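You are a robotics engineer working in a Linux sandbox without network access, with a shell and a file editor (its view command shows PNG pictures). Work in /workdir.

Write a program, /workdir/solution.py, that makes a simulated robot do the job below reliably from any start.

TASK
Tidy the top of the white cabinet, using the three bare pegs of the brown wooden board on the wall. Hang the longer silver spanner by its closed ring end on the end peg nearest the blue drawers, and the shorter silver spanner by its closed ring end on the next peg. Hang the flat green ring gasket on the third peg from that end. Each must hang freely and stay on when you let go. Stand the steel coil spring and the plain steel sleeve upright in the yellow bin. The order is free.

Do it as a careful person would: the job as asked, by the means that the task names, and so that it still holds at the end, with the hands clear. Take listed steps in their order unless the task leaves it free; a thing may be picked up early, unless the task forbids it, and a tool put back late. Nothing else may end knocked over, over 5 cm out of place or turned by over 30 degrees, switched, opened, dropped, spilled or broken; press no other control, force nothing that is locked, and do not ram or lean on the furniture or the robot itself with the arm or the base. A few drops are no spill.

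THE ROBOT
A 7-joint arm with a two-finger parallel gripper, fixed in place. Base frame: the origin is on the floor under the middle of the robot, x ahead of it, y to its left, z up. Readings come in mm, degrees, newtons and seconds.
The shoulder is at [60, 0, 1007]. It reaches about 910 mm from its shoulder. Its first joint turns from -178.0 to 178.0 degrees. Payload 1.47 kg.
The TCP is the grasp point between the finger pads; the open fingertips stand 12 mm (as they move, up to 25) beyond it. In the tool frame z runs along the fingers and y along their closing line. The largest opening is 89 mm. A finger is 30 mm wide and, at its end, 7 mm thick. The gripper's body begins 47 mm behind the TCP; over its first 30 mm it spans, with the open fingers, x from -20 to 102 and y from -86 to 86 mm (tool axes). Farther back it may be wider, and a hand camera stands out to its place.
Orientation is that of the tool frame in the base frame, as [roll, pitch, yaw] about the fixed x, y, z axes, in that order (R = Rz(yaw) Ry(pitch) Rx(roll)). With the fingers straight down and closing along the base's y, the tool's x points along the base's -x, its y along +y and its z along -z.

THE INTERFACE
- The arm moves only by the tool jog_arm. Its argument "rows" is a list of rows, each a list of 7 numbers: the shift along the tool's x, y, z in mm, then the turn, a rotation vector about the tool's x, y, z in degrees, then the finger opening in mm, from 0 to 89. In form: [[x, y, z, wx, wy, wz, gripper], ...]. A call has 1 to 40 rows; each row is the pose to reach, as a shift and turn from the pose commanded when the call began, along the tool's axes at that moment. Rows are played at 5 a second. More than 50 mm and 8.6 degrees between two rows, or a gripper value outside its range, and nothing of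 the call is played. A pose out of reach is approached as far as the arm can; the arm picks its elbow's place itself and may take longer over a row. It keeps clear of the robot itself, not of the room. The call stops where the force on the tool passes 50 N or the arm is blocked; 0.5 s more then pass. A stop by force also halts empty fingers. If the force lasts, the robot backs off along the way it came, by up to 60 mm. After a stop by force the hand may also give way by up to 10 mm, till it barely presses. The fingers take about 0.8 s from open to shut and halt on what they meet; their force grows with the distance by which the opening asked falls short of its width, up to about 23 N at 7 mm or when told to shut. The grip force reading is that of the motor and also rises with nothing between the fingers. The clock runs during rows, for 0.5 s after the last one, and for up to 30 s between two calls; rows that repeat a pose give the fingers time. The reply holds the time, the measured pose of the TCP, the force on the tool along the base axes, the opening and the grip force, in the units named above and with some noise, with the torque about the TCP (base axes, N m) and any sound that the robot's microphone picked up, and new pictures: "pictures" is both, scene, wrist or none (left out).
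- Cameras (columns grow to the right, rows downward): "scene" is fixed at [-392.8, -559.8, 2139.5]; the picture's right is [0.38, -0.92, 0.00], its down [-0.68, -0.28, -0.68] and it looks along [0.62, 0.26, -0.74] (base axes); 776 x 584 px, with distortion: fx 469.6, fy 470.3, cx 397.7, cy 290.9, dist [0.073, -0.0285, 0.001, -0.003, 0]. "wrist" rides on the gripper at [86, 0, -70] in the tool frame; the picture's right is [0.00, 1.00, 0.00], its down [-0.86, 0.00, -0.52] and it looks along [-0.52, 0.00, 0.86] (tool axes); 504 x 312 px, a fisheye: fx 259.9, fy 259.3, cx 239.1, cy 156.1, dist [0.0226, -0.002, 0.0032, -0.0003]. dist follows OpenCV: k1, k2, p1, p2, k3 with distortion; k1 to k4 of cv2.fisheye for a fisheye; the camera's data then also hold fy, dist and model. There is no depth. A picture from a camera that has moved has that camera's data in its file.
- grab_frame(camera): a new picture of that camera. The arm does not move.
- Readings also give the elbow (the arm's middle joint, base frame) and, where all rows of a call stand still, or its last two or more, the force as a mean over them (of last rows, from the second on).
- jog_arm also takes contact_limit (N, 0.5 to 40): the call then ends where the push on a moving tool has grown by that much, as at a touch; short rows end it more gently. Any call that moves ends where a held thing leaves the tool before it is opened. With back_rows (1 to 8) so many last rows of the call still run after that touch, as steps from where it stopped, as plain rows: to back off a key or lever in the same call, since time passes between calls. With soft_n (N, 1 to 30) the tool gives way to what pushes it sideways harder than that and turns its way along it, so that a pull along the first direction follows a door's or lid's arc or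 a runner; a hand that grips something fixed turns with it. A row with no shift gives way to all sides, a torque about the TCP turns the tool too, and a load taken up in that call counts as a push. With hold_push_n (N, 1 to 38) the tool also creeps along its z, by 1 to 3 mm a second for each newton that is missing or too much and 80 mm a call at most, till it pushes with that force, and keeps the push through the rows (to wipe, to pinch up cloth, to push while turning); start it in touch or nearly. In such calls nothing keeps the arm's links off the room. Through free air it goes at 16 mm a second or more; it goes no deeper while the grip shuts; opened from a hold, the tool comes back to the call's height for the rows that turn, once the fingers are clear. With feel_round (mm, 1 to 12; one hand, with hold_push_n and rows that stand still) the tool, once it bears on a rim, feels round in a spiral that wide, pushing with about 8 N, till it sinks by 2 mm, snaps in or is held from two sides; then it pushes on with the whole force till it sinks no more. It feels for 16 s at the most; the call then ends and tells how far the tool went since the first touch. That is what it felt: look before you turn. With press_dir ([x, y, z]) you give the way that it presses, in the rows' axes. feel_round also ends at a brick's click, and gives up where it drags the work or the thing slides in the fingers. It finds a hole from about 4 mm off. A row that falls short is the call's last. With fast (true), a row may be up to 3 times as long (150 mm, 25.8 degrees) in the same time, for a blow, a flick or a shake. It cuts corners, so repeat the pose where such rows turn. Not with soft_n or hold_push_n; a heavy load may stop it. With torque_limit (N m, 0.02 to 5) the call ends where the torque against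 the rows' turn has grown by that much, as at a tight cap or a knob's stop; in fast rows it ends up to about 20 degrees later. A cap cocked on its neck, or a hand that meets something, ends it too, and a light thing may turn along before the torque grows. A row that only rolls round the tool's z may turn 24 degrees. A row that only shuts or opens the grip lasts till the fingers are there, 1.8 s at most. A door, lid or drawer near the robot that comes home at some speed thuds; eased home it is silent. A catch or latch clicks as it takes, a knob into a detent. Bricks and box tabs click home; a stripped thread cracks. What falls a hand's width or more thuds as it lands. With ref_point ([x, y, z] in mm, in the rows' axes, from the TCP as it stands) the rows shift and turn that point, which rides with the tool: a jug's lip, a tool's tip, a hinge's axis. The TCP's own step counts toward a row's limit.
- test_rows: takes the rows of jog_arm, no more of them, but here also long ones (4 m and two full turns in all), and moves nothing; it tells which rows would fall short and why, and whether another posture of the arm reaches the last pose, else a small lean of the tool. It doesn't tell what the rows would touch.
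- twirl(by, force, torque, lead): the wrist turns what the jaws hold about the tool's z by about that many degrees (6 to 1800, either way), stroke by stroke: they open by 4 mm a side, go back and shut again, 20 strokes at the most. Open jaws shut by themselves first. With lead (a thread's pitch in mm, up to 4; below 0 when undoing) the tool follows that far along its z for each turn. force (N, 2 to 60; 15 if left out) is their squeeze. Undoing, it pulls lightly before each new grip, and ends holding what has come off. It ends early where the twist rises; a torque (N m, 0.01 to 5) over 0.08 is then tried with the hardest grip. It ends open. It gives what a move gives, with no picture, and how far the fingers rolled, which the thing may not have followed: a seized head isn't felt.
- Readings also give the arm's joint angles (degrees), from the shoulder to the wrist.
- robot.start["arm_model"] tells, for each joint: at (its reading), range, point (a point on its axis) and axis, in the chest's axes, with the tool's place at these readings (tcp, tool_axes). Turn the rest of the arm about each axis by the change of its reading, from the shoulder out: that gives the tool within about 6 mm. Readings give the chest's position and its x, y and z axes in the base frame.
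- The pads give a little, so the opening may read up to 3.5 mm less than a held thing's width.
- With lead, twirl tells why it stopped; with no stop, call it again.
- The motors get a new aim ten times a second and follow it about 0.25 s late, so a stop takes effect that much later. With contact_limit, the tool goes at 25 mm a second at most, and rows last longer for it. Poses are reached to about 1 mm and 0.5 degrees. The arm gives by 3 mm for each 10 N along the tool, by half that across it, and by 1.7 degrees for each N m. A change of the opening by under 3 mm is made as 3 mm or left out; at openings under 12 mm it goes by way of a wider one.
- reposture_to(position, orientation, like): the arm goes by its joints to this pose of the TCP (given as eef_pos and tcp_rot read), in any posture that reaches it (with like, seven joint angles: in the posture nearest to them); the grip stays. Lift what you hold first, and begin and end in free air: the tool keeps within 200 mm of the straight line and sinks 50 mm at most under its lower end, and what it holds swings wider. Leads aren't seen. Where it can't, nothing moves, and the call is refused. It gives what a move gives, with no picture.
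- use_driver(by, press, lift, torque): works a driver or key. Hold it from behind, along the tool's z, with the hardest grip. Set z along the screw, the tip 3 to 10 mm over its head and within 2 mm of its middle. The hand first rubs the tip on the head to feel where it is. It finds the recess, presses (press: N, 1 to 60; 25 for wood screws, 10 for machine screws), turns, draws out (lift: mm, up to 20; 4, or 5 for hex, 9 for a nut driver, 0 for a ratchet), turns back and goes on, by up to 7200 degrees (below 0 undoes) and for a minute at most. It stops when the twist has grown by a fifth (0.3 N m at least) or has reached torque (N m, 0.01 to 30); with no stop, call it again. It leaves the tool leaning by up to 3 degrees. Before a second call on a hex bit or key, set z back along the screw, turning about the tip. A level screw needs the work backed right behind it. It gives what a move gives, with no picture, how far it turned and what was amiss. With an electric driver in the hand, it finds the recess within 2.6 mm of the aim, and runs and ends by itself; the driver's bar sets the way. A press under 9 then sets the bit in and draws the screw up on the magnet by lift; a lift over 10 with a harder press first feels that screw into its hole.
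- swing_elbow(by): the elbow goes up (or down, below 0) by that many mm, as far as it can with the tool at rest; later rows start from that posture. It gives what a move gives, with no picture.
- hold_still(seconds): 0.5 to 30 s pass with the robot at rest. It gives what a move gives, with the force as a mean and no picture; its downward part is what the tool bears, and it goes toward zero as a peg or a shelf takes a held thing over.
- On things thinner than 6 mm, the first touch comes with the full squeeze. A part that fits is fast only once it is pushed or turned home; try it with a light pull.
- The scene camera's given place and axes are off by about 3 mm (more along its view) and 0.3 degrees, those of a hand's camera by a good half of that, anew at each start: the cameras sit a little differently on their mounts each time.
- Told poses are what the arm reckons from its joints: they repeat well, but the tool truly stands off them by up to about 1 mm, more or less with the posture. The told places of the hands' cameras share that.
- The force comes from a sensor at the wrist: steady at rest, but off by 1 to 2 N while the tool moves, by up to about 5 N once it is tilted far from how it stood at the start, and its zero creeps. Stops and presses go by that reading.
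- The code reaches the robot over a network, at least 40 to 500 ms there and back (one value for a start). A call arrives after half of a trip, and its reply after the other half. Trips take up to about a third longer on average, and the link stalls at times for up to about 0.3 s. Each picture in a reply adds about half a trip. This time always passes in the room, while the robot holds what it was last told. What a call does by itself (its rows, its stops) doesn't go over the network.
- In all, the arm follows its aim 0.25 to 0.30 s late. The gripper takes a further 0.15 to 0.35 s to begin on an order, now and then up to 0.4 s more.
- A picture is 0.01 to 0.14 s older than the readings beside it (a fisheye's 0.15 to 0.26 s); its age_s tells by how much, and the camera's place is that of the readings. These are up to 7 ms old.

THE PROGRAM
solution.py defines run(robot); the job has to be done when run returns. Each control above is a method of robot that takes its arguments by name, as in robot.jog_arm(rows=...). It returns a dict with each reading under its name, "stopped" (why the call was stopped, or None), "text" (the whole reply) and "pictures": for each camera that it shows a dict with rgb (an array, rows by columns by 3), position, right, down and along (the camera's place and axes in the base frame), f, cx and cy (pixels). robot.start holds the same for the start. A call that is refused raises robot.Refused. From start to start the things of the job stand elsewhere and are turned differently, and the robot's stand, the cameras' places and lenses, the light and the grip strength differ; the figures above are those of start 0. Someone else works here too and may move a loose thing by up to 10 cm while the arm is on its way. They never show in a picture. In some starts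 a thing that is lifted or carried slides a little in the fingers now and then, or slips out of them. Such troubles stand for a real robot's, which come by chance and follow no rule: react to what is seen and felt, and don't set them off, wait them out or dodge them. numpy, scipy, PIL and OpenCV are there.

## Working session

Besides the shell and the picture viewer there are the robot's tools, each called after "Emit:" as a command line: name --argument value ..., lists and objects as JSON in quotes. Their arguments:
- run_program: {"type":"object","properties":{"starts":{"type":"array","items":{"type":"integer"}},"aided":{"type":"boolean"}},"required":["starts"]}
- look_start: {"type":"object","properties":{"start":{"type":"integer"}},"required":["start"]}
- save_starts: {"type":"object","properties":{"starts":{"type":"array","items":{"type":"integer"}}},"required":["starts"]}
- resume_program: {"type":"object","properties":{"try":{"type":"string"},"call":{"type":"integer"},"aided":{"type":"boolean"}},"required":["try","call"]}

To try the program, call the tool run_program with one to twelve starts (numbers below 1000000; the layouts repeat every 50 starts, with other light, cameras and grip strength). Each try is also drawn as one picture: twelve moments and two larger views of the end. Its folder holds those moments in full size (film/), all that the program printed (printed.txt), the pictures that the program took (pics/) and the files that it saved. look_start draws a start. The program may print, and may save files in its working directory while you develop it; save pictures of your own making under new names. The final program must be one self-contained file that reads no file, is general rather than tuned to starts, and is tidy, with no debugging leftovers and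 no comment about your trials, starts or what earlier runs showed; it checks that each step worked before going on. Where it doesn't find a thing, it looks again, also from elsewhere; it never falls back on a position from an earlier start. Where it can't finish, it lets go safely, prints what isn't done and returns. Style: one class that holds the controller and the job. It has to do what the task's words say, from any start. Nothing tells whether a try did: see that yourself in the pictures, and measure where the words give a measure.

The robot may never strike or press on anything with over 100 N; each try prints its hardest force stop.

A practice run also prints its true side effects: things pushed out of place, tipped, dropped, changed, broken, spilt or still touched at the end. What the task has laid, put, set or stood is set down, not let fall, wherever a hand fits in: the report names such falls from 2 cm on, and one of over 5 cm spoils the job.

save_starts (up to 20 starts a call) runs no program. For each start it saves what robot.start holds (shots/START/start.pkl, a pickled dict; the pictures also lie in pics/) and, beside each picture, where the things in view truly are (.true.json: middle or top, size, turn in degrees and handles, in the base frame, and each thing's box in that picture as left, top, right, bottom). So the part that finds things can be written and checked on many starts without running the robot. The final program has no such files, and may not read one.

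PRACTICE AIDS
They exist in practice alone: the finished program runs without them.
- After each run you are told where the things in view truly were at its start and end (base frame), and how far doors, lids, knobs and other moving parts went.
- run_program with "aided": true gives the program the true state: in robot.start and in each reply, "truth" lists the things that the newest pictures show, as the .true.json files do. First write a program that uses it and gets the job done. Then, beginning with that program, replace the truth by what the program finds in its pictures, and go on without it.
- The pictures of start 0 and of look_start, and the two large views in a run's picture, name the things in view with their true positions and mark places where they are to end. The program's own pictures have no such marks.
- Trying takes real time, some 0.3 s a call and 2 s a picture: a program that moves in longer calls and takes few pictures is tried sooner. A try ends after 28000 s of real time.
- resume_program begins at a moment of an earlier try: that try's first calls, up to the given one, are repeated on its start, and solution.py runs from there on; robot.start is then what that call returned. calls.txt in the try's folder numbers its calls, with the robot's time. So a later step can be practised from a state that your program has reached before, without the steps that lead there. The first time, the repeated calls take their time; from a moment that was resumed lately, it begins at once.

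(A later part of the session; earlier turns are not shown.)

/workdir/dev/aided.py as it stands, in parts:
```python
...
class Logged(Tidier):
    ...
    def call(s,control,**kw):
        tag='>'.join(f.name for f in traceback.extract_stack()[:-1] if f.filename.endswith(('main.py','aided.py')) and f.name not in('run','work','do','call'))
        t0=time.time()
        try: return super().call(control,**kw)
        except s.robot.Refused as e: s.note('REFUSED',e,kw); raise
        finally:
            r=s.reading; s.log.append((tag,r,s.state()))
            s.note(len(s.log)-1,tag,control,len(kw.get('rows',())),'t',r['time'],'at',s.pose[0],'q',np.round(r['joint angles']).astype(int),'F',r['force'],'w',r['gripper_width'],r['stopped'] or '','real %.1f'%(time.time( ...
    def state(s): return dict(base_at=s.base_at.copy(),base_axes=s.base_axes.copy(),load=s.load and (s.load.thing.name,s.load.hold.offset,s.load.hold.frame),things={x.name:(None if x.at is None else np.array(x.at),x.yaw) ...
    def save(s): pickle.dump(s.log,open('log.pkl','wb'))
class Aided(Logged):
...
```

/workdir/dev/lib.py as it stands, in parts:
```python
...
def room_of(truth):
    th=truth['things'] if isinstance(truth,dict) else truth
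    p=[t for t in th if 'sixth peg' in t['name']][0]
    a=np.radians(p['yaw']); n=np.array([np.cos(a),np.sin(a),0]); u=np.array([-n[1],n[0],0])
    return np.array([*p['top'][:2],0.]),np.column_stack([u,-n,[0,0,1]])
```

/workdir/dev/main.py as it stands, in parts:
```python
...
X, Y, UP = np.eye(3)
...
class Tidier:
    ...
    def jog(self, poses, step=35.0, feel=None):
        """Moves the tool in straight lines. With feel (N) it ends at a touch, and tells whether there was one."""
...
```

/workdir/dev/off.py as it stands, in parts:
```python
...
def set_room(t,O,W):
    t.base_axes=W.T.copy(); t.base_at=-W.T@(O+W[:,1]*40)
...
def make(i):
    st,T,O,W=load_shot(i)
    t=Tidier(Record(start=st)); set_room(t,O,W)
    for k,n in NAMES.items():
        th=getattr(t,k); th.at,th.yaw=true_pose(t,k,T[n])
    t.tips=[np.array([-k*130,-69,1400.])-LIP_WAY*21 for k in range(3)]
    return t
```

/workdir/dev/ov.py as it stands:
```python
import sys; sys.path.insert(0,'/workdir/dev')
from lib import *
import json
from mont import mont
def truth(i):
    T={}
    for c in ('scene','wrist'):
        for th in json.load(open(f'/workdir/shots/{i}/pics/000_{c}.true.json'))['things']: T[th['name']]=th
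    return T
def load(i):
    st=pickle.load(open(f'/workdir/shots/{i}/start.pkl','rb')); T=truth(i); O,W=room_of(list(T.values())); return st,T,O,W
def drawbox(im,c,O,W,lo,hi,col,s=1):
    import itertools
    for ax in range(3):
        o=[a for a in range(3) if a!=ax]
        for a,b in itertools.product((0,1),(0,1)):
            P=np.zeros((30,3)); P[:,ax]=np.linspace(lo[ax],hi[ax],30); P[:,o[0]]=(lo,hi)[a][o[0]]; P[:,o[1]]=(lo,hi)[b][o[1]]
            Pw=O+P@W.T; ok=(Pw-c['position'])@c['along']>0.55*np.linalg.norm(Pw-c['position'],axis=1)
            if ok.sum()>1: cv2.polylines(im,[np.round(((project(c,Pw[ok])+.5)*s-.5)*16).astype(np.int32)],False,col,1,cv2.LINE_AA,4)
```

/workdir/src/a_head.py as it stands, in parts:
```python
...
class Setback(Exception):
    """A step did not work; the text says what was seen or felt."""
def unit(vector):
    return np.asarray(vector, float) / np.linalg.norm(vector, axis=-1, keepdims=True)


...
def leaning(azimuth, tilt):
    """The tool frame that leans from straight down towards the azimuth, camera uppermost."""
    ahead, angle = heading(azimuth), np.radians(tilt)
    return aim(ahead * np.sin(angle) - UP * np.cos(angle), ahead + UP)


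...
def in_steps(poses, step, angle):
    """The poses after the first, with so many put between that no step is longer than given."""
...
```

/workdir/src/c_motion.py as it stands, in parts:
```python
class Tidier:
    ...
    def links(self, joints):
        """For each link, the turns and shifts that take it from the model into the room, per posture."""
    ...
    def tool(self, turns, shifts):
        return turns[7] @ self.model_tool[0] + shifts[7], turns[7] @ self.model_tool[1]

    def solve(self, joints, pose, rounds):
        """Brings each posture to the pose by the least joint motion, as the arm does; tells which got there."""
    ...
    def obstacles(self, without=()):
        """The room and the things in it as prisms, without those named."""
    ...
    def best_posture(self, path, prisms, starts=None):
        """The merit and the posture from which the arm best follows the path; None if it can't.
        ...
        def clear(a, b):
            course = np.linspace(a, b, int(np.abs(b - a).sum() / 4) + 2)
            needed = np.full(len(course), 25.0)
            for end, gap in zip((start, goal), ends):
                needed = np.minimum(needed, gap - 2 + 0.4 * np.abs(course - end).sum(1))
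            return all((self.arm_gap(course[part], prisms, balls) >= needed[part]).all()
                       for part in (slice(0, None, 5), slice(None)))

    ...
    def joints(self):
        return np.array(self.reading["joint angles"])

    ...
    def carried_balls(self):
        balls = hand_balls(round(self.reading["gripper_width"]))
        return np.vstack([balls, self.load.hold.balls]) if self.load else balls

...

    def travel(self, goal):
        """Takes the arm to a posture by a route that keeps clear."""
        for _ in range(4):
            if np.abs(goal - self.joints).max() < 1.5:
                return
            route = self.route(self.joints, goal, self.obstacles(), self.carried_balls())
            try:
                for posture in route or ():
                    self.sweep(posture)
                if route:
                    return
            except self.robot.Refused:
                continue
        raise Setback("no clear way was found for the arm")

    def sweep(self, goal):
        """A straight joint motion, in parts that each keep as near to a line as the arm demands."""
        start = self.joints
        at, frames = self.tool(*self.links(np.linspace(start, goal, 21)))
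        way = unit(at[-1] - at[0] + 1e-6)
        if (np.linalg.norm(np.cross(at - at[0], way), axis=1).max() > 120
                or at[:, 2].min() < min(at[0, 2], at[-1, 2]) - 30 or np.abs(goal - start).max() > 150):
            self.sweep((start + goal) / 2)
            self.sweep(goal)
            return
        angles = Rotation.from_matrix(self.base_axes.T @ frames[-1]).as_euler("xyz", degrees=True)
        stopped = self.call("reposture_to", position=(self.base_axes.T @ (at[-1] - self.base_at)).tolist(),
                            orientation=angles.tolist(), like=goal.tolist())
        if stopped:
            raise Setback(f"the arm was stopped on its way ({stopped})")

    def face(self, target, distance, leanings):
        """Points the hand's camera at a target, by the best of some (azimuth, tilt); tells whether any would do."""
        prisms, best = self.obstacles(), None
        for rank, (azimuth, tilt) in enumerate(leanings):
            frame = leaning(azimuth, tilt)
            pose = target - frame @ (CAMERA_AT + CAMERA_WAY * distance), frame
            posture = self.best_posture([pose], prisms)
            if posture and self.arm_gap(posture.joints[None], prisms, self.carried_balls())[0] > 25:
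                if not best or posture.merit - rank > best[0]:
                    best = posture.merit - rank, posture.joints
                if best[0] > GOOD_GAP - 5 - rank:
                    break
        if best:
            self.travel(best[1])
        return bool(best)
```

```bash
cd /workdir && grep -n -A1 "^hop" runs/005_start3/printed.txt | cut -c1-260 | head -40; cat > solution.py <<'E'
import sys
sys.path.insert(0,'/workdir/dev')
from aided import *
def run(robot):
    s=Aided(robot); set_room(s,*room_of(s.reading['truth']))
    def tryit(at,fr,like=True,q=None):
        if q is None: q,ok=s.solve(s.joints[None],(at,fr),40); q=q[0]
        e=Rotation.from_matrix(s.base_axes.T@fr).as_euler('xyz',degrees=True)
        kw=dict(position=(s.base_axes.T@(at-s.base_at)).tolist(),orientation=e.tolist())
        if like: kw['like']=q.tolist()
        try: s.call('reposture_to',**kw); res='ok'
        except robot.Refused as x: res='REFUSED'
        print(res,like,at,'tilt %.0f'%np.degrees(np.arccos(-fr[2,2])),'eul',e,'q',q.round(),'now',s.joints.round())
        return res=='ok'
    at=np.array([-150,-280,1350.])
    q=s.best_posture([(at,leaning(90,50))],s.obstacles()).joints
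    s.travel(q)
    for t in (65,75,80,85,89,95,100):
        if not tryit(at,leaning(90,t)): tryit(at,leaning(90,t),False)
    s.jog([(at,leaning(90,100))]); print(s.joints, s.reading['tcp_rot'])
    tryit(at+X*30,leaning(90,100)); tryit(at+UP*30,leaning(90,100)); tryit(at,leaning(90,85)); tryit(at,leaning(90,60))
    tryit(at+UP*60,leaning(90,100))
E
```

```text
1:hop [  12.2  -30.8   -4.   100.5   -2.2  110.1 -172. ] dev 28 sink 0 target [ 326.    22.7 1229.4]
2-repost t 2.3 pos [325.7, 22.8, 1229.3] rot [-180.0, 0.0, 179.8] q [12.6, -30.8, -4.2, 100.6, -2.3, 110.2, -171.7] el [-42.0, -27.0, 1285.0] F [0.1, -0.2, -0.2] T [0.02, 0.01, 0.0] w 88.8 0.0  
3:hop [  3.1 -30.7   1.  100.6   0.5 110.1 -25.9] dev 0 sink 0 target [ 326.    22.7 1229.4]
4-repost t 6.3 pos [325.6, 22.4, 1229.0] rot [-179.9, 0.1, 30.0] q [3.4, -30.6, 0.8, 100.6, 0.5, 110.2, -25.8] el [-43.9, -4.9, 1286.0] F [-0.2, 0.0, -0.1] T [0.0, -0.04, 0.0] w 88.8 0.1  
5:hop [ 36.8 -24.8 -11.5 119.9  88.   63.3 -96.2] dev 44 sink 6 target [ 395.  344. 1330.]
6-REFUSED it found no way there; nothing moved
7:hop [ 32.9 -13.8  -5.3  89.9  54.9  72.9 -64.4] dev 38 sink 0 target [ 395.  364. 1380.]
8-repost t 8.9 pos [394.5, 363.9, 1380.3] rot [-179.3, -63.2, 89.5] q [31.8, -13.5, -4.6, 89.5, 55.1, 73.6, -64.2] el [46.9, -13.2, 1303.9] F [-1.5, 1.2, -0.1] T [-0.06, -0.09, -0.19] w 88.8 0.0  
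9:hop [-19.7 -34.9  -7.4 135.1   8.9  55.9 -30.1] dev 96 sink 0 target [ 425. -156. 1100.]
10-repost t 11.1 pos [424.4, -156.2, 1100.0] rot [-179.9, -26.5, -0.2] q [-19.6, -34.9, -7.5, 135.1, 8.7, 56.0, -29.8] el [-59.9, 35.1, 1277.0] F [-1.0, -0.2, -0.5] T [0.03, -0.16, 0.01] w 88.8 0.0  
--
12:hop [  62.5  -18.9  -60.8  115.7  -17.1   74.4 -172. ] dev 8 sink 0 target [ 493.  -49. 1025.]
13-repost t 15.0 pos [492.6, -48.7, 1025.2] rot [179.9, 0.2, 179.7] q [64.3, -20.3, -61.9, 115.8, -18.5, 74.7, -170.8] el [67.8, -91.0, 1290.1] F [0.1, 0.0, -0.1] T [-0.01, 0.01, -0.01] w 88.8 0.0  
--
44:hop [ -55.5   21.    57.9  102.3  -16.4   87.2 -172. ] dev 97 sink 6 target [501.6 -49.  948.6]
45-repost t 41.0 pos [501.2, -48.6, 948.9] rot [-180.0, -20.0, 179.7] q [-55.1, 20.7, 57.3, 102.3, -16.0, 87.2, -172.4] el [171.1, -80.9, 1271.0] F [0.3, 0.4, 0.4] T [-0.06, 0.02, 0.01] w 36.0 0.1  
--
76:hop [-30.3  16.2  -8.5  86.3   2.4  77.7 -38.9] dev 65 sink 50 target [ 504. -339. 1030.]
77-repost t 67.3 pos [504.2, -339.6, 1030.3] rot [179.9, 0.0, 0.0] q [-29.8, 16.2, -9.1, 86.2, 2.6, 77.7, -39.1] el [170.2, -73.0, 1273.9] F [0.3, 0.3, -0.1] T [-0.04, 0.05, 0.0] w 36.0 0.0  
--
103:hop [ 52.1 -22.5  -4.  102.3  55.8  49.3 -60. ] dev 213 sink 0 target [ 307.  434. 1400.]
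104-repost t 82.7 pos [587.4, -147.2, 1107.9] rot [-174.7, -11.2, 16.4] q [-14.5, 9.2, -6.5, 84.7, 12.2, 80.6, -39.3] el [153.9, -30.0, 1288.1] F [-3.6, 1.2, -2.1] T [-0.12, -0.29, 0.07] w 0.0 22.9 STOP the force on the tool passed its limit at 50 N (the readi
```

Emit:
run_program --starts '[3]' --aided true

```text
start 3: the program ran to its end; ended at 19 s after 14 calls; force stops 0; side effects: none; picture: runs/007_start3/film.png
truly, at the start (base frame, mm): twenty-two millimeter ring spanner middle [543.0, -49.0, 903.0], turned 0.0 degrees; seal ring board sixth peg top [525.0, 544.0, 1404.0], turned -90.0 degrees; fourteen millimeter ring spanner middle [465.0, -184.0, 903.0], turned -174.0 degrees; seal ring board fifth peg top [395.0, 544.0, 1404.0], turned -90.0 degrees; ring gasket middle [504.0, -297.0, 901.0], turned 141.0 degrees; seal ring board fourth peg top [265.0, 544.0, 1404.0], turned -90.0 degrees; seal spring middle [748.0, -441.0, 925.0], turned 8.0 degrees; yellow parts bin middle [600.0, -486.0, 935.0], turned -96.0 degrees; sleeve for shrinking middle [765.0, -331.0, 935.0], turned -68.0 degrees; o-ring drawer bank number thirty-one drawer middle [733.0, 38.0, 1251.0], slid to 0.0 (shut 0.0, open 158.0); o-ring drawer bank number twenty-five drawer middle [733.0, 38.0, 1346.0], slid to 0.0 (shut 0.0, open 158.0); o-ring drawer bank number thirty-two drawer middle [733.0, -117.0, 1251.0], slid to 0.0 (shut 0.0, open 158.0); o-ring drawer bank number twenty-six drawer middle [733.0, -117.0, 1346.0], slid to 0.0 (shut 0.0, open 158.0)
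truly, at the end (base frame, mm): twenty-two millimeter ring spanner middle [543.0, -49.0, 903.0], turned 0.0 degrees; seal ring board sixth peg top [525.0, 544.0, 1404.0], turned -90.0 degrees; fourteen millimeter ring spanner middle [465.0, -184.0, 903.0], turned -174.0 degrees; seal ring board fifth peg top [395.0, 544.0, 1404.0], turned -90.0 degrees; ring gasket middle [504.0, -297.0, 901.0], turned 141.0 degrees; seal ring board fourth peg top [265.0, 544.0, 1404.0], turned -90.0 degrees; seal spring middle [748.0, -441.0, 925.0], turned 8.0 degrees; yellow parts bin middle [600.0, -486.0, 935.0], turned -96.0 degrees; sleeve for shrinking middle [765.0, -331.0, 935.0], turned -68.0 degrees; o-ring middle [135.0, 545.0, 1379.0], turned -180.0 degrees; o-ring middle [135.0, 561.0, 1379.0], turned 180.0 degrees; o-ring middle [5.0, 545.0, 1379.0], turned -180.0 degrees; o-ring drawer bank number twenty-five drawer middle [733.0, 38.0, 1346.0], slid to 0.0 (shut 0.0, open 158.0)
truly, parts that move: o-ring drawer bank number thirty-one drawer slides from 0 (shut) to 158 (open) mm: 0 at the start, 0 to 0 on the way, 0 at the end; o-ring drawer bank number twenty-five drawer slides from 0 (shut) to 158 (open) mm: 0 at the start, 0 to 0 on the way, 0 at the end; o-ring drawer bank number thirty-two drawer slides from 0 (shut) to 158 (open) mm: 0 at the start, 0 to 0 on the way, 0 at the end; o-ring drawer bank number twenty-six drawer slides from 0 (shut) to 158 (open) mm: 0 at the start, 0 to 0 on the way, 0 at the end; o-ring drawer bank number nineteen drawer slides from 0 (shut) to 158 (open) mm: 0 at the start, 0 to 0 on the way, 0 at the end
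ok True [-150. -280. 1350.] tilt 65 eul [180. -65.  90.] q [ 21. -24.  -3. 104.  60.  78. -73.] now [ 21. -24.  -3. 104.  60.  78. -73.]
ok True [-150. -280. 1350.] tilt 75 eul [180. -75.  90.] q [ 23. -27.  -5. 112.  70.  74. -80.] now [ 23. -27.  -5. 112.  70.  74. -80.]
ok True [-150. -280. 1350.] tilt 80 eul [180. -80.  90.] q [ 24. -28.  -6. 115.  76.  73. -84.] now [ 24. -28.  -6. 115.  76.  72. -84.]
ok True [-150. -280. 1350.] tilt 85 eul [-180.  -85.   90.] q [ 25. -29.  -7. 119.  81.  72. -88.] now [ 25. -30.  -7. 119.  81.  71. -88.]
ok True [-150. -280. 1350.] tilt 89 eul [180. -89.  90.] q [ 26. -30.  -8. 121.  86.  71. -91.] now [ 26. -30.  -8. 121.  86.  71. -91.]
ok True [-150. -280. 1350.] tilt 95 eul [  0. -85. -90.] q [ 27. -31.  -9. 125.  92.  71. -96.] now [ 27. -31.  -9. 124.  92.  71. -96.]
ok True [-150. -280. 1350.] tilt 100 eul [ -0. -80. -90.] q [  28.  -31.  -10.  127.   98.   71. -101.] now [  28.  -31.  -10.  127.   98.   71. -101.]
[  28.1  -30.8   -9.5  127.3   98.2   71.2 -101. ] [0.8, -80.0, -90.8]
ok True [-120. -280. 1350.] tilt 100 eul [ -0. -80. -90.] q [  28.  -25.  -12.  123.   98.   74. -102.] now [  28.  -25.  -12.  123.   98.   74. -102.]
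ok True [-150. -280. 1380.] tilt 100 eul [ -0. -80. -90.] q [ 28. -30.  -9. 123.  97.  70. -97.] now [ 28. -30.  -9. 123.  97.  70. -97.]
ok True [-150. -280. 1350.] tilt 85 eul [-180.  -85.   90.] q [ 25. -29.  -7. 119.  81.  71. -88.] now [ 25. -29.  -7. 119.  81.  71. -88.]
ok True [-150. -280. 1350.] tilt 60 eul [180. -60.  90.] q [ 21. -22.  -3.  99.  55.  81. -69.] now [ 21. -22.  -2.  99.  55.  81. -69.]
REFUSED True [-150. -280. 1410.] tilt 100 eul [ -0. -80. -90.] q [ 29. -29. -10. 118.  96.  69. -93.] now [ 21. -22.  -2.  99.  55.  81. -69.]
```

```bash
cd /workdir && python - <<'E'
s=open('solution.py').read()
s=s[:s.index("    for t in (65")]+'''    tryit(at,leaning(90,60)); tryit(at,leaning(90,100)); tryit(at,leaning(90,60)); tryit(at,leaning(90,89)); tryit(at,leaning(90,60))
    tryit(at+UP*60,leaning(90,60)); tryit(at+UP*100,leaning(90,60));tryit(at+UP*60,leaning(90,75)); tryit(at+UP*60,leaning(90,88)); tryit(at+UP*60,leaning(90,100))
    tryit(at+UP*60,leaning(90,60)); tryit(at+UP*60,leaning(90,30)); tryit(at+UP*60,leaning(90,85)); tryit(at,leaning(90,20)); tryit(at,leaning(90,80)); tryit(at,leaning(90,20));tryit(at,leaning(90,70))
    tryit(at,leaning(90,60)); tryit(at,leaning(90,80)); tryit(at,leaning(90,100)); tryit(at,leaning(90,40))
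'''
open('solution.py','w').write(s)
E
```

```text
(no output)
```

Emit:
run_program --starts '[3]'

```text
start 3: the program crashed; ended at 0 s after 0 calls; force stops 0; side effects: none; picture: runs/008_start3/film.png
truly, at the start (base frame, mm): twenty-two millimeter ring spanner middle [543.0, -49.0, 903.0], turned 0.0 degrees; seal ring board sixth peg top [525.0, 544.0, 1404.0], turned -90.0 degrees; fourteen millimeter ring spanner middle [465.0, -184.0, 903.0], turned -174.0 degrees; seal ring board fifth peg top [395.0, 544.0, 1404.0], turned -90.0 degrees; ring gasket middle [504.0, -297.0, 901.0], turned 141.0 degrees; seal ring board fourth peg top [265.0, 544.0, 1404.0], turned -90.0 degrees; seal spring middle [748.0, -441.0, 925.0], turned 8.0 degrees; yellow parts bin middle [600.0, -486.0, 935.0], turned -96.0 degrees; sleeve for shrinking middle [765.0, -331.0, 935.0], turned -68.0 degrees; o-ring drawer bank number thirty-one drawer middle [733.0, 38.0, 1251.0], slid to 0.0 (shut 0.0, open 158.0); o-ring drawer bank number twenty-five drawer middle [733.0, 38.0, 1346.0], slid to 0.0 (shut 0.0, open 158.0); o-ring drawer bank number thirty-two drawer middle [733.0, -117.0, 1251.0], slid to 0.0 (shut 0.0, open 158.0); o-ring drawer bank number twenty-six drawer middle [733.0, -117.0, 1346.0], slid to 0.0 (shut 0.0, open 158.0)
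truly, at the end (base frame, mm): twenty-two millimeter ring spanner middle [543.0, -49.0, 903.0], turned 0.0 degrees; seal ring board sixth peg top [525.0, 544.0, 1404.0], turned -90.0 degrees; fourteen millimeter ring spanner middle [465.0, -184.0, 903.0], turned -174.0 degrees; seal ring board fifth peg top [395.0, 544.0, 1404.0], turned -90.0 degrees; ring gasket middle [504.0, -297.0, 901.0], turned 141.0 degrees; seal ring board fourth peg top [265.0, 544.0, 1404.0], turned -90.0 degrees; seal spring middle [748.0, -441.0, 925.0], turned 8.0 degrees; yellow parts bin middle [600.0, -486.0, 935.0], turned -96.0 degrees; sleeve for shrinking middle [765.0, -331.0, 935.0], turned -68.0 degrees; o-ring drawer bank number thirty-one drawer middle [733.0, 38.0, 1251.0], slid to 0.0 (shut 0.0, open 158.0); o-ring drawer bank number twenty-five drawer middle [733.0, 38.0, 1346.0], slid to 0.0 (shut 0.0, open 158.0); o-ring drawer bank number thirty-two drawer middle [733.0, -117.0, 1251.0], slid to 0.0 (shut 0.0, open 158.0); o-ring drawer bank number twenty-six drawer middle [733.0, -117.0, 1346.0], slid to 0.0 (shut 0.0, open 158.0)
truly, parts that move: o-ring drawer bank number thirty-one drawer slides from 0 (shut) to 158 (open) mm: 0 at the start, 0 to 0 on the way, 0 at the end; o-ring drawer bank number twenty-five drawer slides from 0 (shut) to 158 (open) mm: 0 at the start, 0 to 0 on the way, 0 at the end; o-ring drawer bank number thirty-two drawer slides from 0 (shut) to 158 (open) mm: 0 at the start, 0 to 0 on the way, 0 at the end; o-ring drawer bank number twenty-six drawer slides from 0 (shut) to 158 (open) mm: 0 at the start, 0 to 0 on the way, 0 at the end
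Traceback (most recent call last):
  File "solution.py", line 5, in run
    s=Aided(robot); set_room(s,*room_of(s.reading['truth']))
                                        ~~~~~~~~~^^^^^^^^^
KeyError: 'truth'
```

Emit:
run_program --starts '[3]' --aided true

```text
start 3: the program ran to its end; ended at 34 s after 22 calls; force stops 0; side effects: none; picture: runs/009_start3/film.png
truly, at the start (base frame, mm): twenty-two millimeter ring spanner middle [543.0, -49.0, 903.0], turned 0.0 degrees; seal ring board sixth peg top [525.0, 544.0, 1404.0], turned -90.0 degrees; fourteen millimeter ring spanner middle [465.0, -184.0, 903.0], turned -174.0 degrees; seal ring board fifth peg top [395.0, 544.0, 1404.0], turned -90.0 degrees; ring gasket middle [504.0, -297.0, 901.0], turned 141.0 degrees; seal ring board fourth peg top [265.0, 544.0, 1404.0], turned -90.0 degrees; seal spring middle [748.0, -441.0, 925.0], turned 8.0 degrees; yellow parts bin middle [600.0, -486.0, 935.0], turned -96.0 degrees; sleeve for shrinking middle [765.0, -331.0, 935.0], turned -68.0 degrees; o-ring drawer bank number thirty-one drawer middle [733.0, 38.0, 1251.0], slid to 0.0 (shut 0.0, open 158.0); o-ring drawer bank number twenty-five drawer middle [733.0, 38.0, 1346.0], slid to 0.0 (shut 0.0, open 158.0); o-ring drawer bank number thirty-two drawer middle [733.0, -117.0, 1251.0], slid to 0.0 (shut 0.0, open 158.0); o-ring drawer bank number twenty-six drawer middle [733.0, -117.0, 1346.0], slid to 0.0 (shut 0.0, open 158.0)
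truly, at the end (base frame, mm): twenty-two millimeter ring spanner middle [543.0, -49.0, 903.0], turned 0.0 degrees; seal ring board sixth peg top [525.0, 544.0, 1404.0], turned -90.0 degrees; fourteen millimeter ring spanner middle [465.0, -184.0, 903.0], turned -174.0 degrees; seal ring board fifth peg top [395.0, 544.0, 1404.0], turned -90.0 degrees; ring gasket middle [504.0, -297.0, 901.0], turned 141.0 degrees; seal ring board fourth peg top [265.0, 544.0, 1404.0], turned -90.0 degrees; seal spring middle [748.0, -441.0, 925.0], turned 8.0 degrees; yellow parts bin middle [600.0, -486.0, 935.0], turned -96.0 degrees; sleeve for shrinking middle [765.0, -331.0, 935.0], turned -68.0 degrees; o-ring middle [135.0, 545.0, 1379.0], turned -180.0 degrees; o-ring middle [135.0, 561.0, 1379.0], turned 180.0 degrees; o-ring middle [5.0, 545.0, 1379.0], turned -180.0 degrees; o-ring drawer bank number twenty-five drawer middle [733.0, 38.0, 1346.0], slid to 0.0 (shut 0.0, open 158.0)
truly, parts that move: o-ring drawer bank number thirty-one drawer slides from 0 (shut) to 158 (open) mm: 0 at the start, 0 to 0 on the way, 0 at the end; o-ring drawer bank number twenty-five drawer slides from 0 (shut) to 158 (open) mm: 0 at the start, 0 to 0 on the way, 0 at the end; o-ring drawer bank number thirty-two drawer slides from 0 (shut) to 158 (open) mm: 0 at the start, 0 to 0 on the way, 0 at the end; o-ring drawer bank number twenty-six drawer slides from 0 (shut) to 158 (open) mm: 0 at the start, 0 to 0 on the way, 0 at the end; o-ring drawer bank number nineteen drawer slides from 0 (shut) to 158 (open) mm: 0 at the start, 0 to 0 on the way, 0 at the end
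50. -280. 1350.] tilt 89 eul [180. -89.  90.] q [ 26. -30.  -8. 121.  85.  71. -91.] now [ 21. -22.  -2.  99.  56.  81. -69.]
ok True [-150. -280. 1350.] tilt 60 eul [180. -60.  90.] q [ 21. -22.  -2.  99.  56.  81. -69.] now [ 21. -22.  -2.  99.  56.  81. -69.]
ok True [-150. -280. 1410.] tilt 60 eul [180. -60.  90.] q [ 21. -16.  -3.  84.  55.  87. -62.] now [ 21. -16.  -3.  84.  55.  87. -62.]
ok True [-150. -280. 1450.] tilt 60 eul [180. -60.  90.] q [ 21. -11.  -4.  72.  55.  91. -57.] now [ 21. -10.  -4.  71.  55.  92. -57.]
ok True [-150. -280. 1410.] tilt 75 eul [180. -75.  90.] q [ 23. -23.  -5. 100.  69.  77. -72.] now [ 22. -23.  -5. 100.  69.  78. -72.]
ok True [-150. -280. 1410.] tilt 88 eul [180. -88.  90.] q [ 25. -27.  -7. 110.  83.  72. -82.] now [ 25. -27.  -7. 110.  82.  72. -82.]
ok True [-150. -280. 1410.] tilt 100 eul [ -0. -80. -90.] q [ 28. -29.  -8. 118.  96.  70. -93.] now [ 27. -29.  -8. 118.  96.  70. -93.]
ok True [-150. -280. 1410.] tilt 60 eul [180. -60.  90.] q [ 22. -16.  -4.  84.  54.  86. -62.] now [ 22. -16.  -4.  84.  54.  86. -62.]
REFUSED True [-150. -280. 1410.] tilt 30 eul [180. -30.  90.] q [ 18.  19.  23.  35.  19. 123. -38.] now [ 22. -16.  -4.  84.  54.  86. -62.]
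ok True [-150. -280. 1410.] tilt 85 eul [-180.  -85.   90.] q [ 26. -26.  -8. 108.  79.  73. -80.] now [  4.   5.   5.  71. -98. -82. 105.]
ok True [-150. -280. 1350.] tilt 20 eul [180. -20.  90.] q [  27.   44.  -15.   35. -155.  -61.  133.] now [  4.   9.  40.  45.  10. 115. -43.]
REFUSED True [-150. -280. 1350.] tilt 80 eul [180. -80.  90.] q [ -9. -29.  14. 115.  87.  87. -86.] now [  4.   9.  40.  45.  10. 115. -43.]
ok True [-150. -280. 1350.] tilt 20 eul [180. -20.  90.] q [  3.   9.  39.  45.  10. 115. -43.] now [  4.   9.  40.  44.  10. 115. -43.]
REFUSED True [-150. -280. 1350.] tilt 70 eul [-180.  -70.   90.] q [-11. -27.  16. 107.  77.  89. -80.] now [  4.   9.  40.  44.  10. 115. -43.]
REFUSED True [-150. -280. 1350.] tilt 60 eul [180. -60.  90.] q [-13. -24.  19.  98.  67.  92. -74.] now [  4.   9.  40.  44.  10. 115. -43.]
REFUSED True [-150. -280. 1350.] tilt 80 eul [180. -80.  90.] q [ -9. -29.  14. 115.  87.  87. -86.] now [  4.   9.  40.  44.  10. 115. -43.]
REFUSED True [-150. -280. 1350.] tilt 100 eul [ -0. -80. -90.] q [ -3. -31.  11. 128. 107.  86. -98.] now [  4.   9.  40.  44.  10. 115. -43.]
ok True [-150. -280. 1350.] tilt 40 eul [180. -40.  90.] q [-15. -14.  29.  77.  46.  99. -62.] now [-11. -13.  26.  77.  44.  98. -61.]
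```

```bash
cd /workdir && cat runs/009_start3/printed.txt | cut -c1-200 | head -8; cat > /tmp/a.py <<'E'
import sys,re; sys.path.insert(0,'/workdir/dev')
from off import *
t=make(3)
cases=[]
for run in ('007','009'):
    prev=None
    for l in open(f'/workdir/runs/{run}_start3/printed.txt'):
        m=re.search(r'^(\w+) True.*q \[(.*?)\] now \[(.*?)\]',l)
        if not m: continue
        q=np.array(m[2].split(),float); now=np.array(m[3].split(),float)
        if prev is not None: cases.append((m[1]+('' if m[1]!='ok' or abs(now-q).max()<8 else '-OTHER'),prev,q))
        prev=now
cases.append(('REFUSED',np.array([46,-23,-15,96,37,105,-115.]),np.array([14.3,-1.8,.5,94.1,100,90.5,-92.2])))
cases.append(('REFUSED',np.array([3.4,-30.6,0.8,100.6,0.5,110.2,-25.8]),np.array([36.8,-24.8,-11.5,119.9,88.,63.3,-96.2])))
cases.append(('ok',np.array([3.4,-30.6,0.8,100.6,0.5,110.2,-25.8]),np.array([32.9,-13.8,-5.3,89.9,54.9,72.9,-64.4])))
cases.append(('ok',np.array([31.8,-13.5,-4.6,89.5,55.1,73.6,-64.2]),np.array([-19.7,-34.9,-7.4,135.1,8.9,55.9,-30.1])))
for r,a,b in cases:
    at,fr=t.tool(*t.links(np.linspace(a,b,21))); way=unit(at[-1]-at[0]+1e-6); s=f'{r:9s} maxdq {abs(b-a).max():4.0f} dev {np.linalg.norm(np.cross(at-at[0],way),axis=1).max():4.0f} len {np.linalg.norm(at[-1]-at[0]):4.0f}'
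    for back in (0,150,247):
        z=(at-fr[:,:,2]*back)[:,2]; s+=f' | z {z[0]:5.0f} {z[-1]:5.0f} sink {min(z[0],z[-1])-z.min():3.0f}'
    el=t.links(np.linspace(a,b,21)); e=(el[0][3]@t.pivots[3]+el[1][3])[:,2]
    print(s,'elbow',e[[0,-1]],'J4',a[3],b[3],'J5',a[4],b[4])
E
python /tmp/a.py
```

```text
ok True [-150. -280. 1350.] tilt 60 eul [180. -60.  90.] q [ 21. -22.  -2.  99.  55.  81. -69.] now [ 21. -22.  -2.  99.  56.  81. -70.]
REFUSED True [-150. -280. 1350.] tilt 100 eul [ -0. -80. -90.] q [  30.  -31.  -11.  127.   98.   70. -101.] now [ 21. -22.  -2.  99.  56.  81. -70.]
ok True [-150. -280. 1350.] tilt 60 eul [180. -60.  90.] q [ 21. -22.  -2.  99.  55.  81. -69.] now [ 21. -22.  -2.  99.  56.  81. -69.]
REFUSED True [-150. -280. 1350.] tilt 89 eul [180. -89.  90.] q [ 26. -30.  -8. 121.  85.  71. -91.] now [ 21. -22.  -2.  99.  56.  81. -69.]
ok True [-150. -280. 1350.] tilt 60 eul [180. -60.  90.] q [ 21. -22.  -2.  99.  56.  81. -69.] now [ 21. -22.  -2.  99.  56.  81. -69.]
ok True [-150. -280. 1410.] tilt 60 eul [180. -60.  90.] q [ 21. -16.  -3.  84.  55.  87. -62.] now [ 21. -16.  -3.  84.  55.  87. -62.]
ok True [-150. -280. 1450.] tilt 60 eul [180. -60.  90.] q [ 21. -11.  -4.  72.  55.  91. -57.] now [ 21. -10.  -4.  71.  55.  92. -57.]
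ok True [-150. -280. 1410.] tilt 75 eul [180. -75.  90.] q [ 23. -23.  -5. 100.  69.  77. -72.] now [ 22. -23.  -5. 100.  69.  78. -72.]
ok        maxdq   10 dev    1 len    4 | z  1346  1345 sink   0 | z  1411  1385 sink   0 | z  1452  1411 sink   0 elbow [1296. 1292.] J4 104.0 112.0 J5 60.0 70.0
ok        maxdq    6 dev    0 len    6 | z  1345  1351 sink   0 | z  1385  1376 sink   0 | z  1411  1393 sink   0 elbow [1292. 1290.] J4 112.0 115.0 J5 70.0 76.0
ok        maxdq    5 dev    0 len    8 | z  1351  1344 sink   0 | z  1377  1358 sink   0 | z  1393  1367 sink   0 elbow [1290. 1288.] J4 115.0 119.0 J5 76.0 81.0
ok        maxdq    5 dev    0 len    3 | z  1351  1353 sink   0 | z  1364  1354 sink   0 | z  1372  1355 sink   0 elbow [1287. 1287.] J4 119.0 121.0 J5 81.0 86.0
ok        maxdq    6 dev    0 len    5 | z  1353  1349 sink   0 | z  1354  1336 sink   0 | z  1355  1328 sink   0 elbow [1287. 1285.] J4 121.0 125.0 J5 86.0 92.0
ok        maxdq    6 dev    0 len    7 | z  1358  1354 sink   0 | z  1344  1327 sink   0 | z  1335  1310 sink   0 elbow [1285. 1285.] J4 124.0 127.0 J5 92.0 98.0
ok        maxdq    6 dev    0 len   30 | z  1354  1348 sink   0 | z  1327  1322 sink   0 | z  1310  1305 sink   0 elbow [1285. 1294.] J4 127.0 123.0 J5 98.0 98.0
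ok        maxdq    5 dev    0 len   41 | z  1348  1376 sink   0 | z  1322  1351 sink   0 | z  1305  1335 sink   0 elbow [1294. 1287.] J4 123.0 123.0 J5 98.0 97.0
ok        maxdq   16 dev    2 len   32 | z  1376  1344 sink   0 | z  1351  1358 sink   0 | z  1335  1367 sink   0 elbow [1287. 1288.] J4 123.0 119.0 J5 97.0 81.0
ok        maxdq   26 dev    7 len   10 | z  1344  1350 sink   0 | z  1358  1426 sink   0 | z  1367  1474 sink   0 elbow [1288. 1298.] J4 119.0 99.0 J5 81.0 55.0
REFUSED   maxdq   41 dev   18 len   61 | z  1349  1409 sink   0 | z  1425  1382 sink   0 | z  1474  1365 sink   0 elbow [1298. 1288.] J4 99.0 118.0 J5 55.0 96.0
REFUSED   maxdq   42 dev    9 len    8 | z  1353  1354 sink   0 | z  1426  1327 sink   0 | z  1474  1309 sink   0 elbow [1298. 1285.] J4 99.0 127.0 J5 56.0 98.0
ok        maxdq    1 dev    0 len    4 | z  1353  1349 sink   0 | z  1426  1425 sink   0 | z  1474  1474 sink   0 elbow [1298. 1298.] J4 99.0 99.0 J5 56.0 55.0
REFUSED   maxdq   29 dev    3 len    5 | z  1353  1350 sink   0 | z  1426  1353 sink   0 | z  1474  1356 sink   0 elbow [1298. 1287.] J4 99.0 121.0 J5 56.0 85.0
ok        maxdq    0 dev    0 len    0 | z  1353  1353 sink   0 | z  1426  1426 sink   0 | z  1474  1474 sink   0 elbow [1298. 1298.] J4 99.0 99.0 J5 56.0 56.0
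ok        maxdq   15 dev    1 len   58 | z  1353  1410 sink   0 | z  1426  1485 sink   0 | z  1474  1534 sink   0 elbow [1298. 1303.] J4 99.0 84.0 J5 56.0 55.0
ok        maxdq   12 dev    1 len   41 | z  1410  1451 sink   0 | z  1485  1526 sink   0 | z  1534  1575 sink   0 elbow [1303. 1305.] J4 84.0 72.0 J5 55.0 55.0
ok        maxdq   29 dev    5 len   41 | z  1448  1407 sink   0 | z  1525  1446 sink   0 | z  1574  1471 sink   0 elbow [1305. 1297.] J4 71.0 100.0 J5 55.0 69.0
ok        maxdq   14 dev    2 len    7 | z  1406  1413 sink   0 | z  1445  1417 sink   0 | z  1471  1419 sink   0 elbow [1297. 1292.] J4 100.0 110.0 J5 69.0 83.0
ok        maxdq   14 dev    1 len    7 | z  1409  1408 sink   0 | z  1416  1383 sink   0 | z  1420  1367 sink   0 elbow [1292. 1288.] J4 110.0 118.0 J5 82.0 96.0
ok        maxdq   42 dev   18 len    5 | z  1408  1410 sink   0 | z  1383  1486 sink   0 | z  1367  1534 sink   0 elbow [1288. 1303.] J4 118.0 84.0 J5 96.0 54.0
REFUSED   maxdq   49 dev   37 len   94 | z  1410  1318 sink   0 | z  1486  1456 sink   0 | z  1534  1545 sink   0 elbow [1303. 1268.] J4 84.0 35.0 J5 54.0 19.0
ok-OTHER  maxdq   25 dev    7 len    4 | z  1410  1408 sink   0 | z  1486  1421 sink   0 | z  1534  1429 sink   0 elbow [1303. 1293.] J4 84.0 108.0 J5 54.0 79.0
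ok-OTHER  maxdq   57 dev   14 len  419 | z  1410  1098 sink   0 | z  1424  1208 sink   0 | z  1433  1279 sink   0 elbow [1294. 1182.] J4 71.0 35.0 J5 -98.0 -155.0
REFUSED   maxdq   77 dev   20 len   11 | z  1346  1348 sink  26 | z  1488  1373 sink   0 | z  1579  1389 sink   0 elbow [1290. 1288.] J4 45.0 115.0 J5 10.0 87.0
ok        maxdq    1 dev    0 len   14 | z  1346  1346 sink   0 | z  1488  1487 sink   0 | z  1579  1579 sink   0 elbow [1290. 1290.] J4 45.0 45.0 J5 10.0 10.0
REFUSED   maxdq   67 dev   41 len    9 | z  1352  1349 sink  20 | z  1493  1400 sink   0 | z  1584  1433 sink   0 elbow [1290. 1291.] J4 44.0 107.0 J5 10.0 77.0
REFUSED   maxdq   57 dev   29 len    8 | z  1352  1349 sink  14 | z  1493  1425 sink   0 | z  1584  1474 sink   0 elbow [1290. 1295.] J4 44.0 98.0 J5 10.0 67.0
REFUSED   maxdq   77 dev   54 len   11 | z  1352  1348 sink  24 | z  1493  1373 sink   0 | z  1584  1389 sink   0 elbow [1290. 1288.] J4 44.0 115.0 J5 10.0 87.0
REFUSED   maxdq   97 dev   44 len    8 | z  1352  1352 sink  33 | z  1493  1324 sink   0 | z  1584  1306 sink   0 elbow [1290. 1285.] J4 44.0 128.0 J5 10.0 107.0
ok        maxdq   36 dev    4 len    4 | z  1352  1352 sink   2 | z  1493  1467 sink   0 | z  1584  1541 sink   0 elbow [1290. 1302.] J4 44.0 77.0 J5 10.0 46.0
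REFUSED   maxdq   63 dev   54 len  238 | z  1288  1405 sink   0 | z  1400  1379 sink   0 | z  1473  1362 sink   0 elbow [1296. 1301.] J4 96.0 94.1 J5 37.0 100.0
REFUSED   maxdq   88 dev   44 len  344 | z  1229  1330 sink   6 | z  1379  1330 sink   0 | z  1476  1330 sink   0 elbow [1286. 1295.] J4 100.6 119.9 J5 0.5 88.0
ok        maxdq   54 dev   38 len  380 | z  1229  1381 sink   0 | z  1379  1447 sink   0 | z  1476  1491 sink   0 elbow [1286. 1304.] J4 100.6 89.9 J5 0.5 54.9
ok        maxdq   52 dev   96 len  591 | z  1380  1100 sink   0 | z  1448  1234 sink   0 | z  1491  1321 sink   0 elbow [1304. 1277.] J4 89.5 135.1 J5 55.1 8.9
```

```bash
cd /workdir && cat > solution.py <<'E'
import sys
sys.path.insert(0,'/workdir/dev')
from aided import *
def run(robot):
    s=Aided(robot); set_room(s,*room_of(s.reading['truth']))
    at=np.array([-190,-400,1200.])
    s.travel(s.best_posture([(at,leaning(45,20))],s.obstacles()).joints)
    def test(t0,t1,dz,z0=0):
        s.jog([(at+UP*z0,leaning(45,t0))],step=45)
        a,fr=at+UP*(dz+z0),leaning(45,t1); q=s.joints[None]
        for p in in_steps([s.pose,(a,fr)],20,5): q,ok=s.solve(q,p,8)
        q=q[0]; e=Rotation.from_matrix(s.base_axes.T@fr).as_euler('xyz',degrees=True)
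        try: s.call('reposture_to',position=(s.base_axes.T@(a-s.base_at)).tolist(),orientation=e.tolist(),like=q.tolist()); res='ok' if abs(s.joints-q).max()<8 else 'OTHER'
        except robot.Refused as x: res='REFUSED'
        d=np.cos(np.radians(t1))-np.cos(np.radians(t0))
        print(res,t0,t1,dz,'flange %.0f wrist %.0f'%(dz+150*d,dz+247*d),q.round())
        if res=='OTHER': raise SystemExit
    for c in ((20,45,0),(20,50,0),(20,54,0),(20,60,0),(0,63,100),(0,63,60),(0,63,30),(20,70,-150,100),(20,55,-150,100),(60,76,0),(60,80,0),(40,100,200),(40,100,150)): test(*c)
E
```

```text
(no output)
```

Emit:
run_program --starts '[3]' --aided true

```text
start 3: the program ran to its end; ended at 24 s after 11 calls; force stops 0; side effects: none; picture: runs/010_start3/film.png
truly, at the start (base frame, mm): twenty-two millimeter ring spanner middle [543.0, -49.0, 903.0], turned 0.0 degrees; seal ring board sixth peg top [525.0, 544.0, 1404.0], turned -90.0 degrees; fourteen millimeter ring spanner middle [465.0, -184.0, 903.0], turned -174.0 degrees; seal ring board fifth peg top [395.0, 544.0, 1404.0], turned -90.0 degrees; ring gasket middle [504.0, -297.0, 901.0], turned 141.0 degrees; seal ring board fourth peg top [265.0, 544.0, 1404.0], turned -90.0 degrees; seal spring middle [748.0, -441.0, 925.0], turned 8.0 degrees; yellow parts bin middle [600.0, -486.0, 935.0], turned -96.0 degrees; sleeve for shrinking middle [765.0, -331.0, 935.0], turned -68.0 degrees; o-ring drawer bank number thirty-one drawer middle [733.0, 38.0, 1251.0], slid to 0.0 (shut 0.0, open 158.0); o-ring drawer bank number twenty-five drawer middle [733.0, 38.0, 1346.0], slid to 0.0 (shut 0.0, open 158.0); o-ring drawer bank number thirty-two drawer middle [733.0, -117.0,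 1251.0], slid to 0.0 (shut 0.0, open 158.0); o-ring drawer bank number twenty-six drawer middle [733.0, -117.0, 1346.0], slid to 0.0 (shut 0.0, open 158.0)
truly, at the end (base frame, mm): twenty-two millimeter ring spanner middle [543.0, -49.0, 903.0], turned 0.0 degrees; seal ring board sixth peg top [525.0, 544.0, 1404.0], turned -90.0 degrees; fourteen millimeter ring spanner middle [465.0, -184.0, 903.0], turned -174.0 degrees; seal ring board fifth peg top [395.0, 544.0, 1404.0], turned -90.0 degrees; ring gasket middle [504.0, -297.0, 901.0], turned 141.0 degrees; seal ring board fourth peg top [265.0, 544.0, 1404.0], turned -90.0 degrees; seal spring middle [748.0, -441.0, 925.0], turned 8.0 degrees; yellow parts bin middle [600.0, -486.0, 935.0], turned -96.0 degrees; sleeve for shrinking middle [765.0, -331.0, 935.0], turned -68.0 degrees; o-ring middle [135.0, 545.0, 1379.0], turned -180.0 degrees; o-ring drawer bank number twenty-five drawer middle [733.0, 38.0, 1346.0], slid to 0.0 (shut 0.0, open 158.0); o-ring drawer bank number thirty-one drawer middle [733.0, 38.0, 1251.0], slid to 0.0 (shut 0.0, open 158.0); o-ring middle [135.0, 561.0, 1379.0], turned 180.0 degrees; o-ring drawer bank number nineteen drawer middle [733.0, 38.0, 1441.0], slid to 0.0 (shut 0.0, open 158.0)
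truly, parts that move: o-ring drawer bank number thirty-one drawer slides from 0 (shut) to 158 (open) mm: 0 at the start, 0 to 0 on the way, 0 at the end; o-ring drawer bank number twenty-five drawer slides from 0 (shut) to 158 (open) mm: 0 at the start, 0 to 0 on the way, 0 at the end; o-ring drawer bank number thirty-two drawer slides from 0 (shut) to 158 (open) mm: 0 at the start, 0 to 0 on the way, 0 at the end; o-ring drawer bank number twenty-six drawer slides from 0 (shut) to 158 (open) mm: 0 at the start, 0 to 0 on the way, 0 at the end; o-ring drawer bank number nineteen drawer slides from 0 (shut) to 158 (open) mm: 0 at the start, 0 to 0 on the way, 0 at the end
ok 20 45 0 flange -35 wrist -57 [ 36. -59.  -5. 142.   6.  54. -15.]
ok 20 50 0 flange -45 wrist -73 [ 36. -63.  -5. 146.   7.  48. -16.]
ok 20 54 0 flange -53 wrist -87 [ 36. -66.  -6. 150.   9.  43. -17.]
REFUSED 20 60 0 flange -66 wrist -109 [ 37. -69.  -6. 155.  10.  36. -19.]
OTHER 0 63 100 flange 18 wrist -35 [ 36. -62.  -5. 138.  11.  43. -17.]
```

```bash
cd /workdir && cut -c1-220 runs/010_start3/calls.log; python - <<'E'
import pickle
L=pickle.load(open('/workdir/runs/010_start3/log.pkl','rb')) if 0 else None
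E
grep -n OTHER -B2 -A2 runs/009_start3/printed.txt; cut -c1-200 runs/009_start3/calls.log | sed -n 14,24p
```

```text
1 travel>sweep reposture_to 0 t 3.5 at [-189.8 -400.3 1199.8] q [ 35 -39  -3 119   2  81 -12] F [-0.5, -0.2, -0.1] w 88.8  real 4.8
2 jog jog_arm 1 t 4.6 at [-190.  -400.2 1200.1] q [ 36 -39  -3 119   2  81 -12] F [-0.4, 0.0, -0.2] w 88.8  real 1.2
3  reposture_to 0 t 6.3 at [-190.  -400.  1199.9] q [ 36 -59  -5 142   6  54 -15] F [-1.1, 0.3, -0.6] w 88.8  real 2.4
4 jog jog_arm 4 t 8.1 at [-190.2 -400.5 1200.5] q [ 35 -40  -3 119   3  81 -12] F [-0.5, 0.2, -0.2] w 88.8  real 2.8
5  reposture_to 0 t 9.9 at [-190.  -399.3 1200. ] q [ 36 -63  -5 146   8  48 -16] F [-1.4, 0.5, -0.7] w 88.8  real 2.9
6 jog jog_arm 5 t 11.8 at [-190.5 -401.  1200.5] q [ 34 -40  -2 119   3  81 -12] F [-0.6, 0.2, -0.3] w 88.8  real 3.0
7  reposture_to 0 t 13.7 at [-190.3 -400.  1199.7] q [ 36 -66  -6 150   9  43 -18] F [-1.6, 0.3, -1.0] w 88.8  real 3.3
8 jog jog_arm 5 t 15.8 at [-190.2 -400.4 1199.9] q [ 34 -39  -2 119   3  81 -13] F [-0.8, -0.3, -0.7] w 88.8  real 2.7
REFUSED it found no way there; nothing moved {'position': [335.0, 184.00000000000003, 1200.0], 'orientation': [180.0, -59.99999999999999, 45.0], 'like': [36.695591732702106, -69.39722007111989, -6.162084351159088, 155.05
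9  reposture_to 0 t 15.8 at [-190.2 -400.4 1199.9] q [ 34 -39  -2 119   3  81 -13] F [-0.8, -0.3, -0.7] w 88.8  real 0.4
10 jog jog_arm 3 t 17.7 at [-189.7 -399.5 1200.8] q [ 34 -22   0 100   0 102 -11] F [0.0, 0.0, -0.1] w 88.8  real 1.8
11  reposture_to 0 t 24.2 at [-190.  -399.9 1300.2] q [ -26  -37   10  110 -119  -74  119] F [-1.9, 0.4, -0.8] w 88.8  real 9.0
12  reposture_to 0 t 16.3 at [-150.4 -279.8 1409.7] q [ 22 -16  -4  84  54  86 -62] F [-1.6, 1.1, -0.4] w 88.8  real 3.0
REFUSED it found no way there; nothing moved {'position': [375.0, 304.0, 1410.0], 'orientation': [180.0, -30.000000000000004, 90.0], 'like': [18.28494118969212, 19.00306563482985, 22.876234539734195, 
13  reposture_to 0 t 16.3 at [-150.4 -279.8 1409.7] q [ 22 -16  -4  84  54  86 -62] F [-1.6, 1.1, -0.4] w 88.8  real 0.6
14  reposture_to 0 t 22.9 at [-149.6 -280.5 1409.9] q [  4   5   5  71 -98 -82 105] F [-2.1, 1.5, -0.1] w 88.8  real 10.3
15  reposture_to 0 t 28.5 at [-150.2 -279.8 1349.8] q [  4   9  40  45  10 115 -43] F [-0.4, 0.6, -0.2] w 88.8  real 7.7
REFUSED it found no way there; nothing moved {'position': [375.0, 304.0, 1350.0], 'orientation': [180.0, -79.99999999999999, 90.0], 'like': [-8.722892832090228, -29.384900528563445, 13.925322208463749
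16  reposture_to 0 t 28.5 at [-150.2 -279.8 1349.8] q [  4   9  40  45  10 115 -43] F [-0.4, 0.6, -0.2] w 88.8  real 0.9
17  reposture_to 0 t 30.1 at [-150.  -280.  1349.9] q [  4   9  40  44  10 115 -43] F [-0.4, 0.5, -0.1] w 88.8  real 1.7
REFUSED it found no way there; nothing moved {'position': [375.0, 304.0, 1350.0], 'orientation': [-179.99999999999997, -70.0, 89.99999999999997], 'like': [-11.486774238139356, -27.075825754856247, 16.
18  reposture_to 0 t 30.1 at [-150.  -280.  1349.9] q [  4   9  40  44  10 115 -43] F [-0.4, 0.5, -0.1] w 88.8  real 0.6
REFUSED it found no way there; nothing moved {'position': [375.0, 304.0, 1350.0], 'orientation': [180.0, -59.99999999999999, 90.0], 'like': [-13.490538313494339, -24.00644285395748, 19.357946117003262
```

```bash
cd /workdir && python - <<'E'
p='src/c_motion.py'; s=open(p).read()
a=s.index('    def travel('); b=s.index('    def face(')
s=s[:a]+'''    def travel(self, goal):
        """Takes the arm to a posture by a route that keeps clear."""
        for _ in range(4):
            if np.abs(goal - self.joints).max() < 1.5:
                return
            route = self.route(self.joints, goal, self.obstacles(), self.carried_balls())
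            if route and all(self.sweep(posture) for posture in route):
                return
        raise Setback("no clear way was found for the arm")

    def sweep(self, goal):
        """A straight joint motion; tells whether the arm made it.

        It goes in parts in which the tool keeps near a line and no joint sinks much more than the tool does.
        """
        start = self.joints
        turns, shifts = self.links(np.linspace(start, goal, 21))
        at, frames = self.tool(turns, shifts)
        heights = np.einsum("knj,kj->nk", turns[:7, :, 2], self.pivots) + shifts[:7, :, 2].T
        floor = min(at[0, 2], at[-1, 2])
        if (np.linalg.norm(np.cross(at - at[0], unit(at[-1] - at[0] + 1e-6)), axis=1).max() > 120
                or at[:, 2].min() < floor - 30 or (heights[0] - heights).max() > 65 + at[0, 2] - floor
                or np.abs(goal - start).max() > 150):
            return self.sweep((start + goal) / 2) and self.sweep(goal)
        angles = Rotation.from_matrix(self.base_axes.T @ frames[-1]).as_euler("xyz", degrees=True)
        try:
            stopped = self.call("reposture_to", position=(self.base_axes.T @ (at[-1] - self.base_at)).tolist(),
                                orientation=angles.tolist(), like=goal.tolist())
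        except self.robot.Refused:
            return np.abs(goal - start).max() > 25 and self.sweep((start + goal) / 2) and self.sweep(goal)
        if stopped:
            raise Setback(f"the arm was stopped on its way ({stopped})")
        return np.abs(goal - self.joints).max() < 10

'''+s[b:]
open(p,'w').write(s)
p='dev/aided.py'; s=open(p).read()
s=s.replace("            r=s.reading; s.log.append","            r=s.reading\n            if 'like' in kw and np.abs(s.joints-kw['like']).max()>6: print('  !! posture off',np.round(kw['like']),s.joints.round())\n            s.log.append")
open(p,'w').write(s)
E
cat > solution.py <<'E'
import sys
sys.path.insert(0,'/workdir/dev')
from aided import run
E
python -c "import solution"
```

```text
(no output)
```

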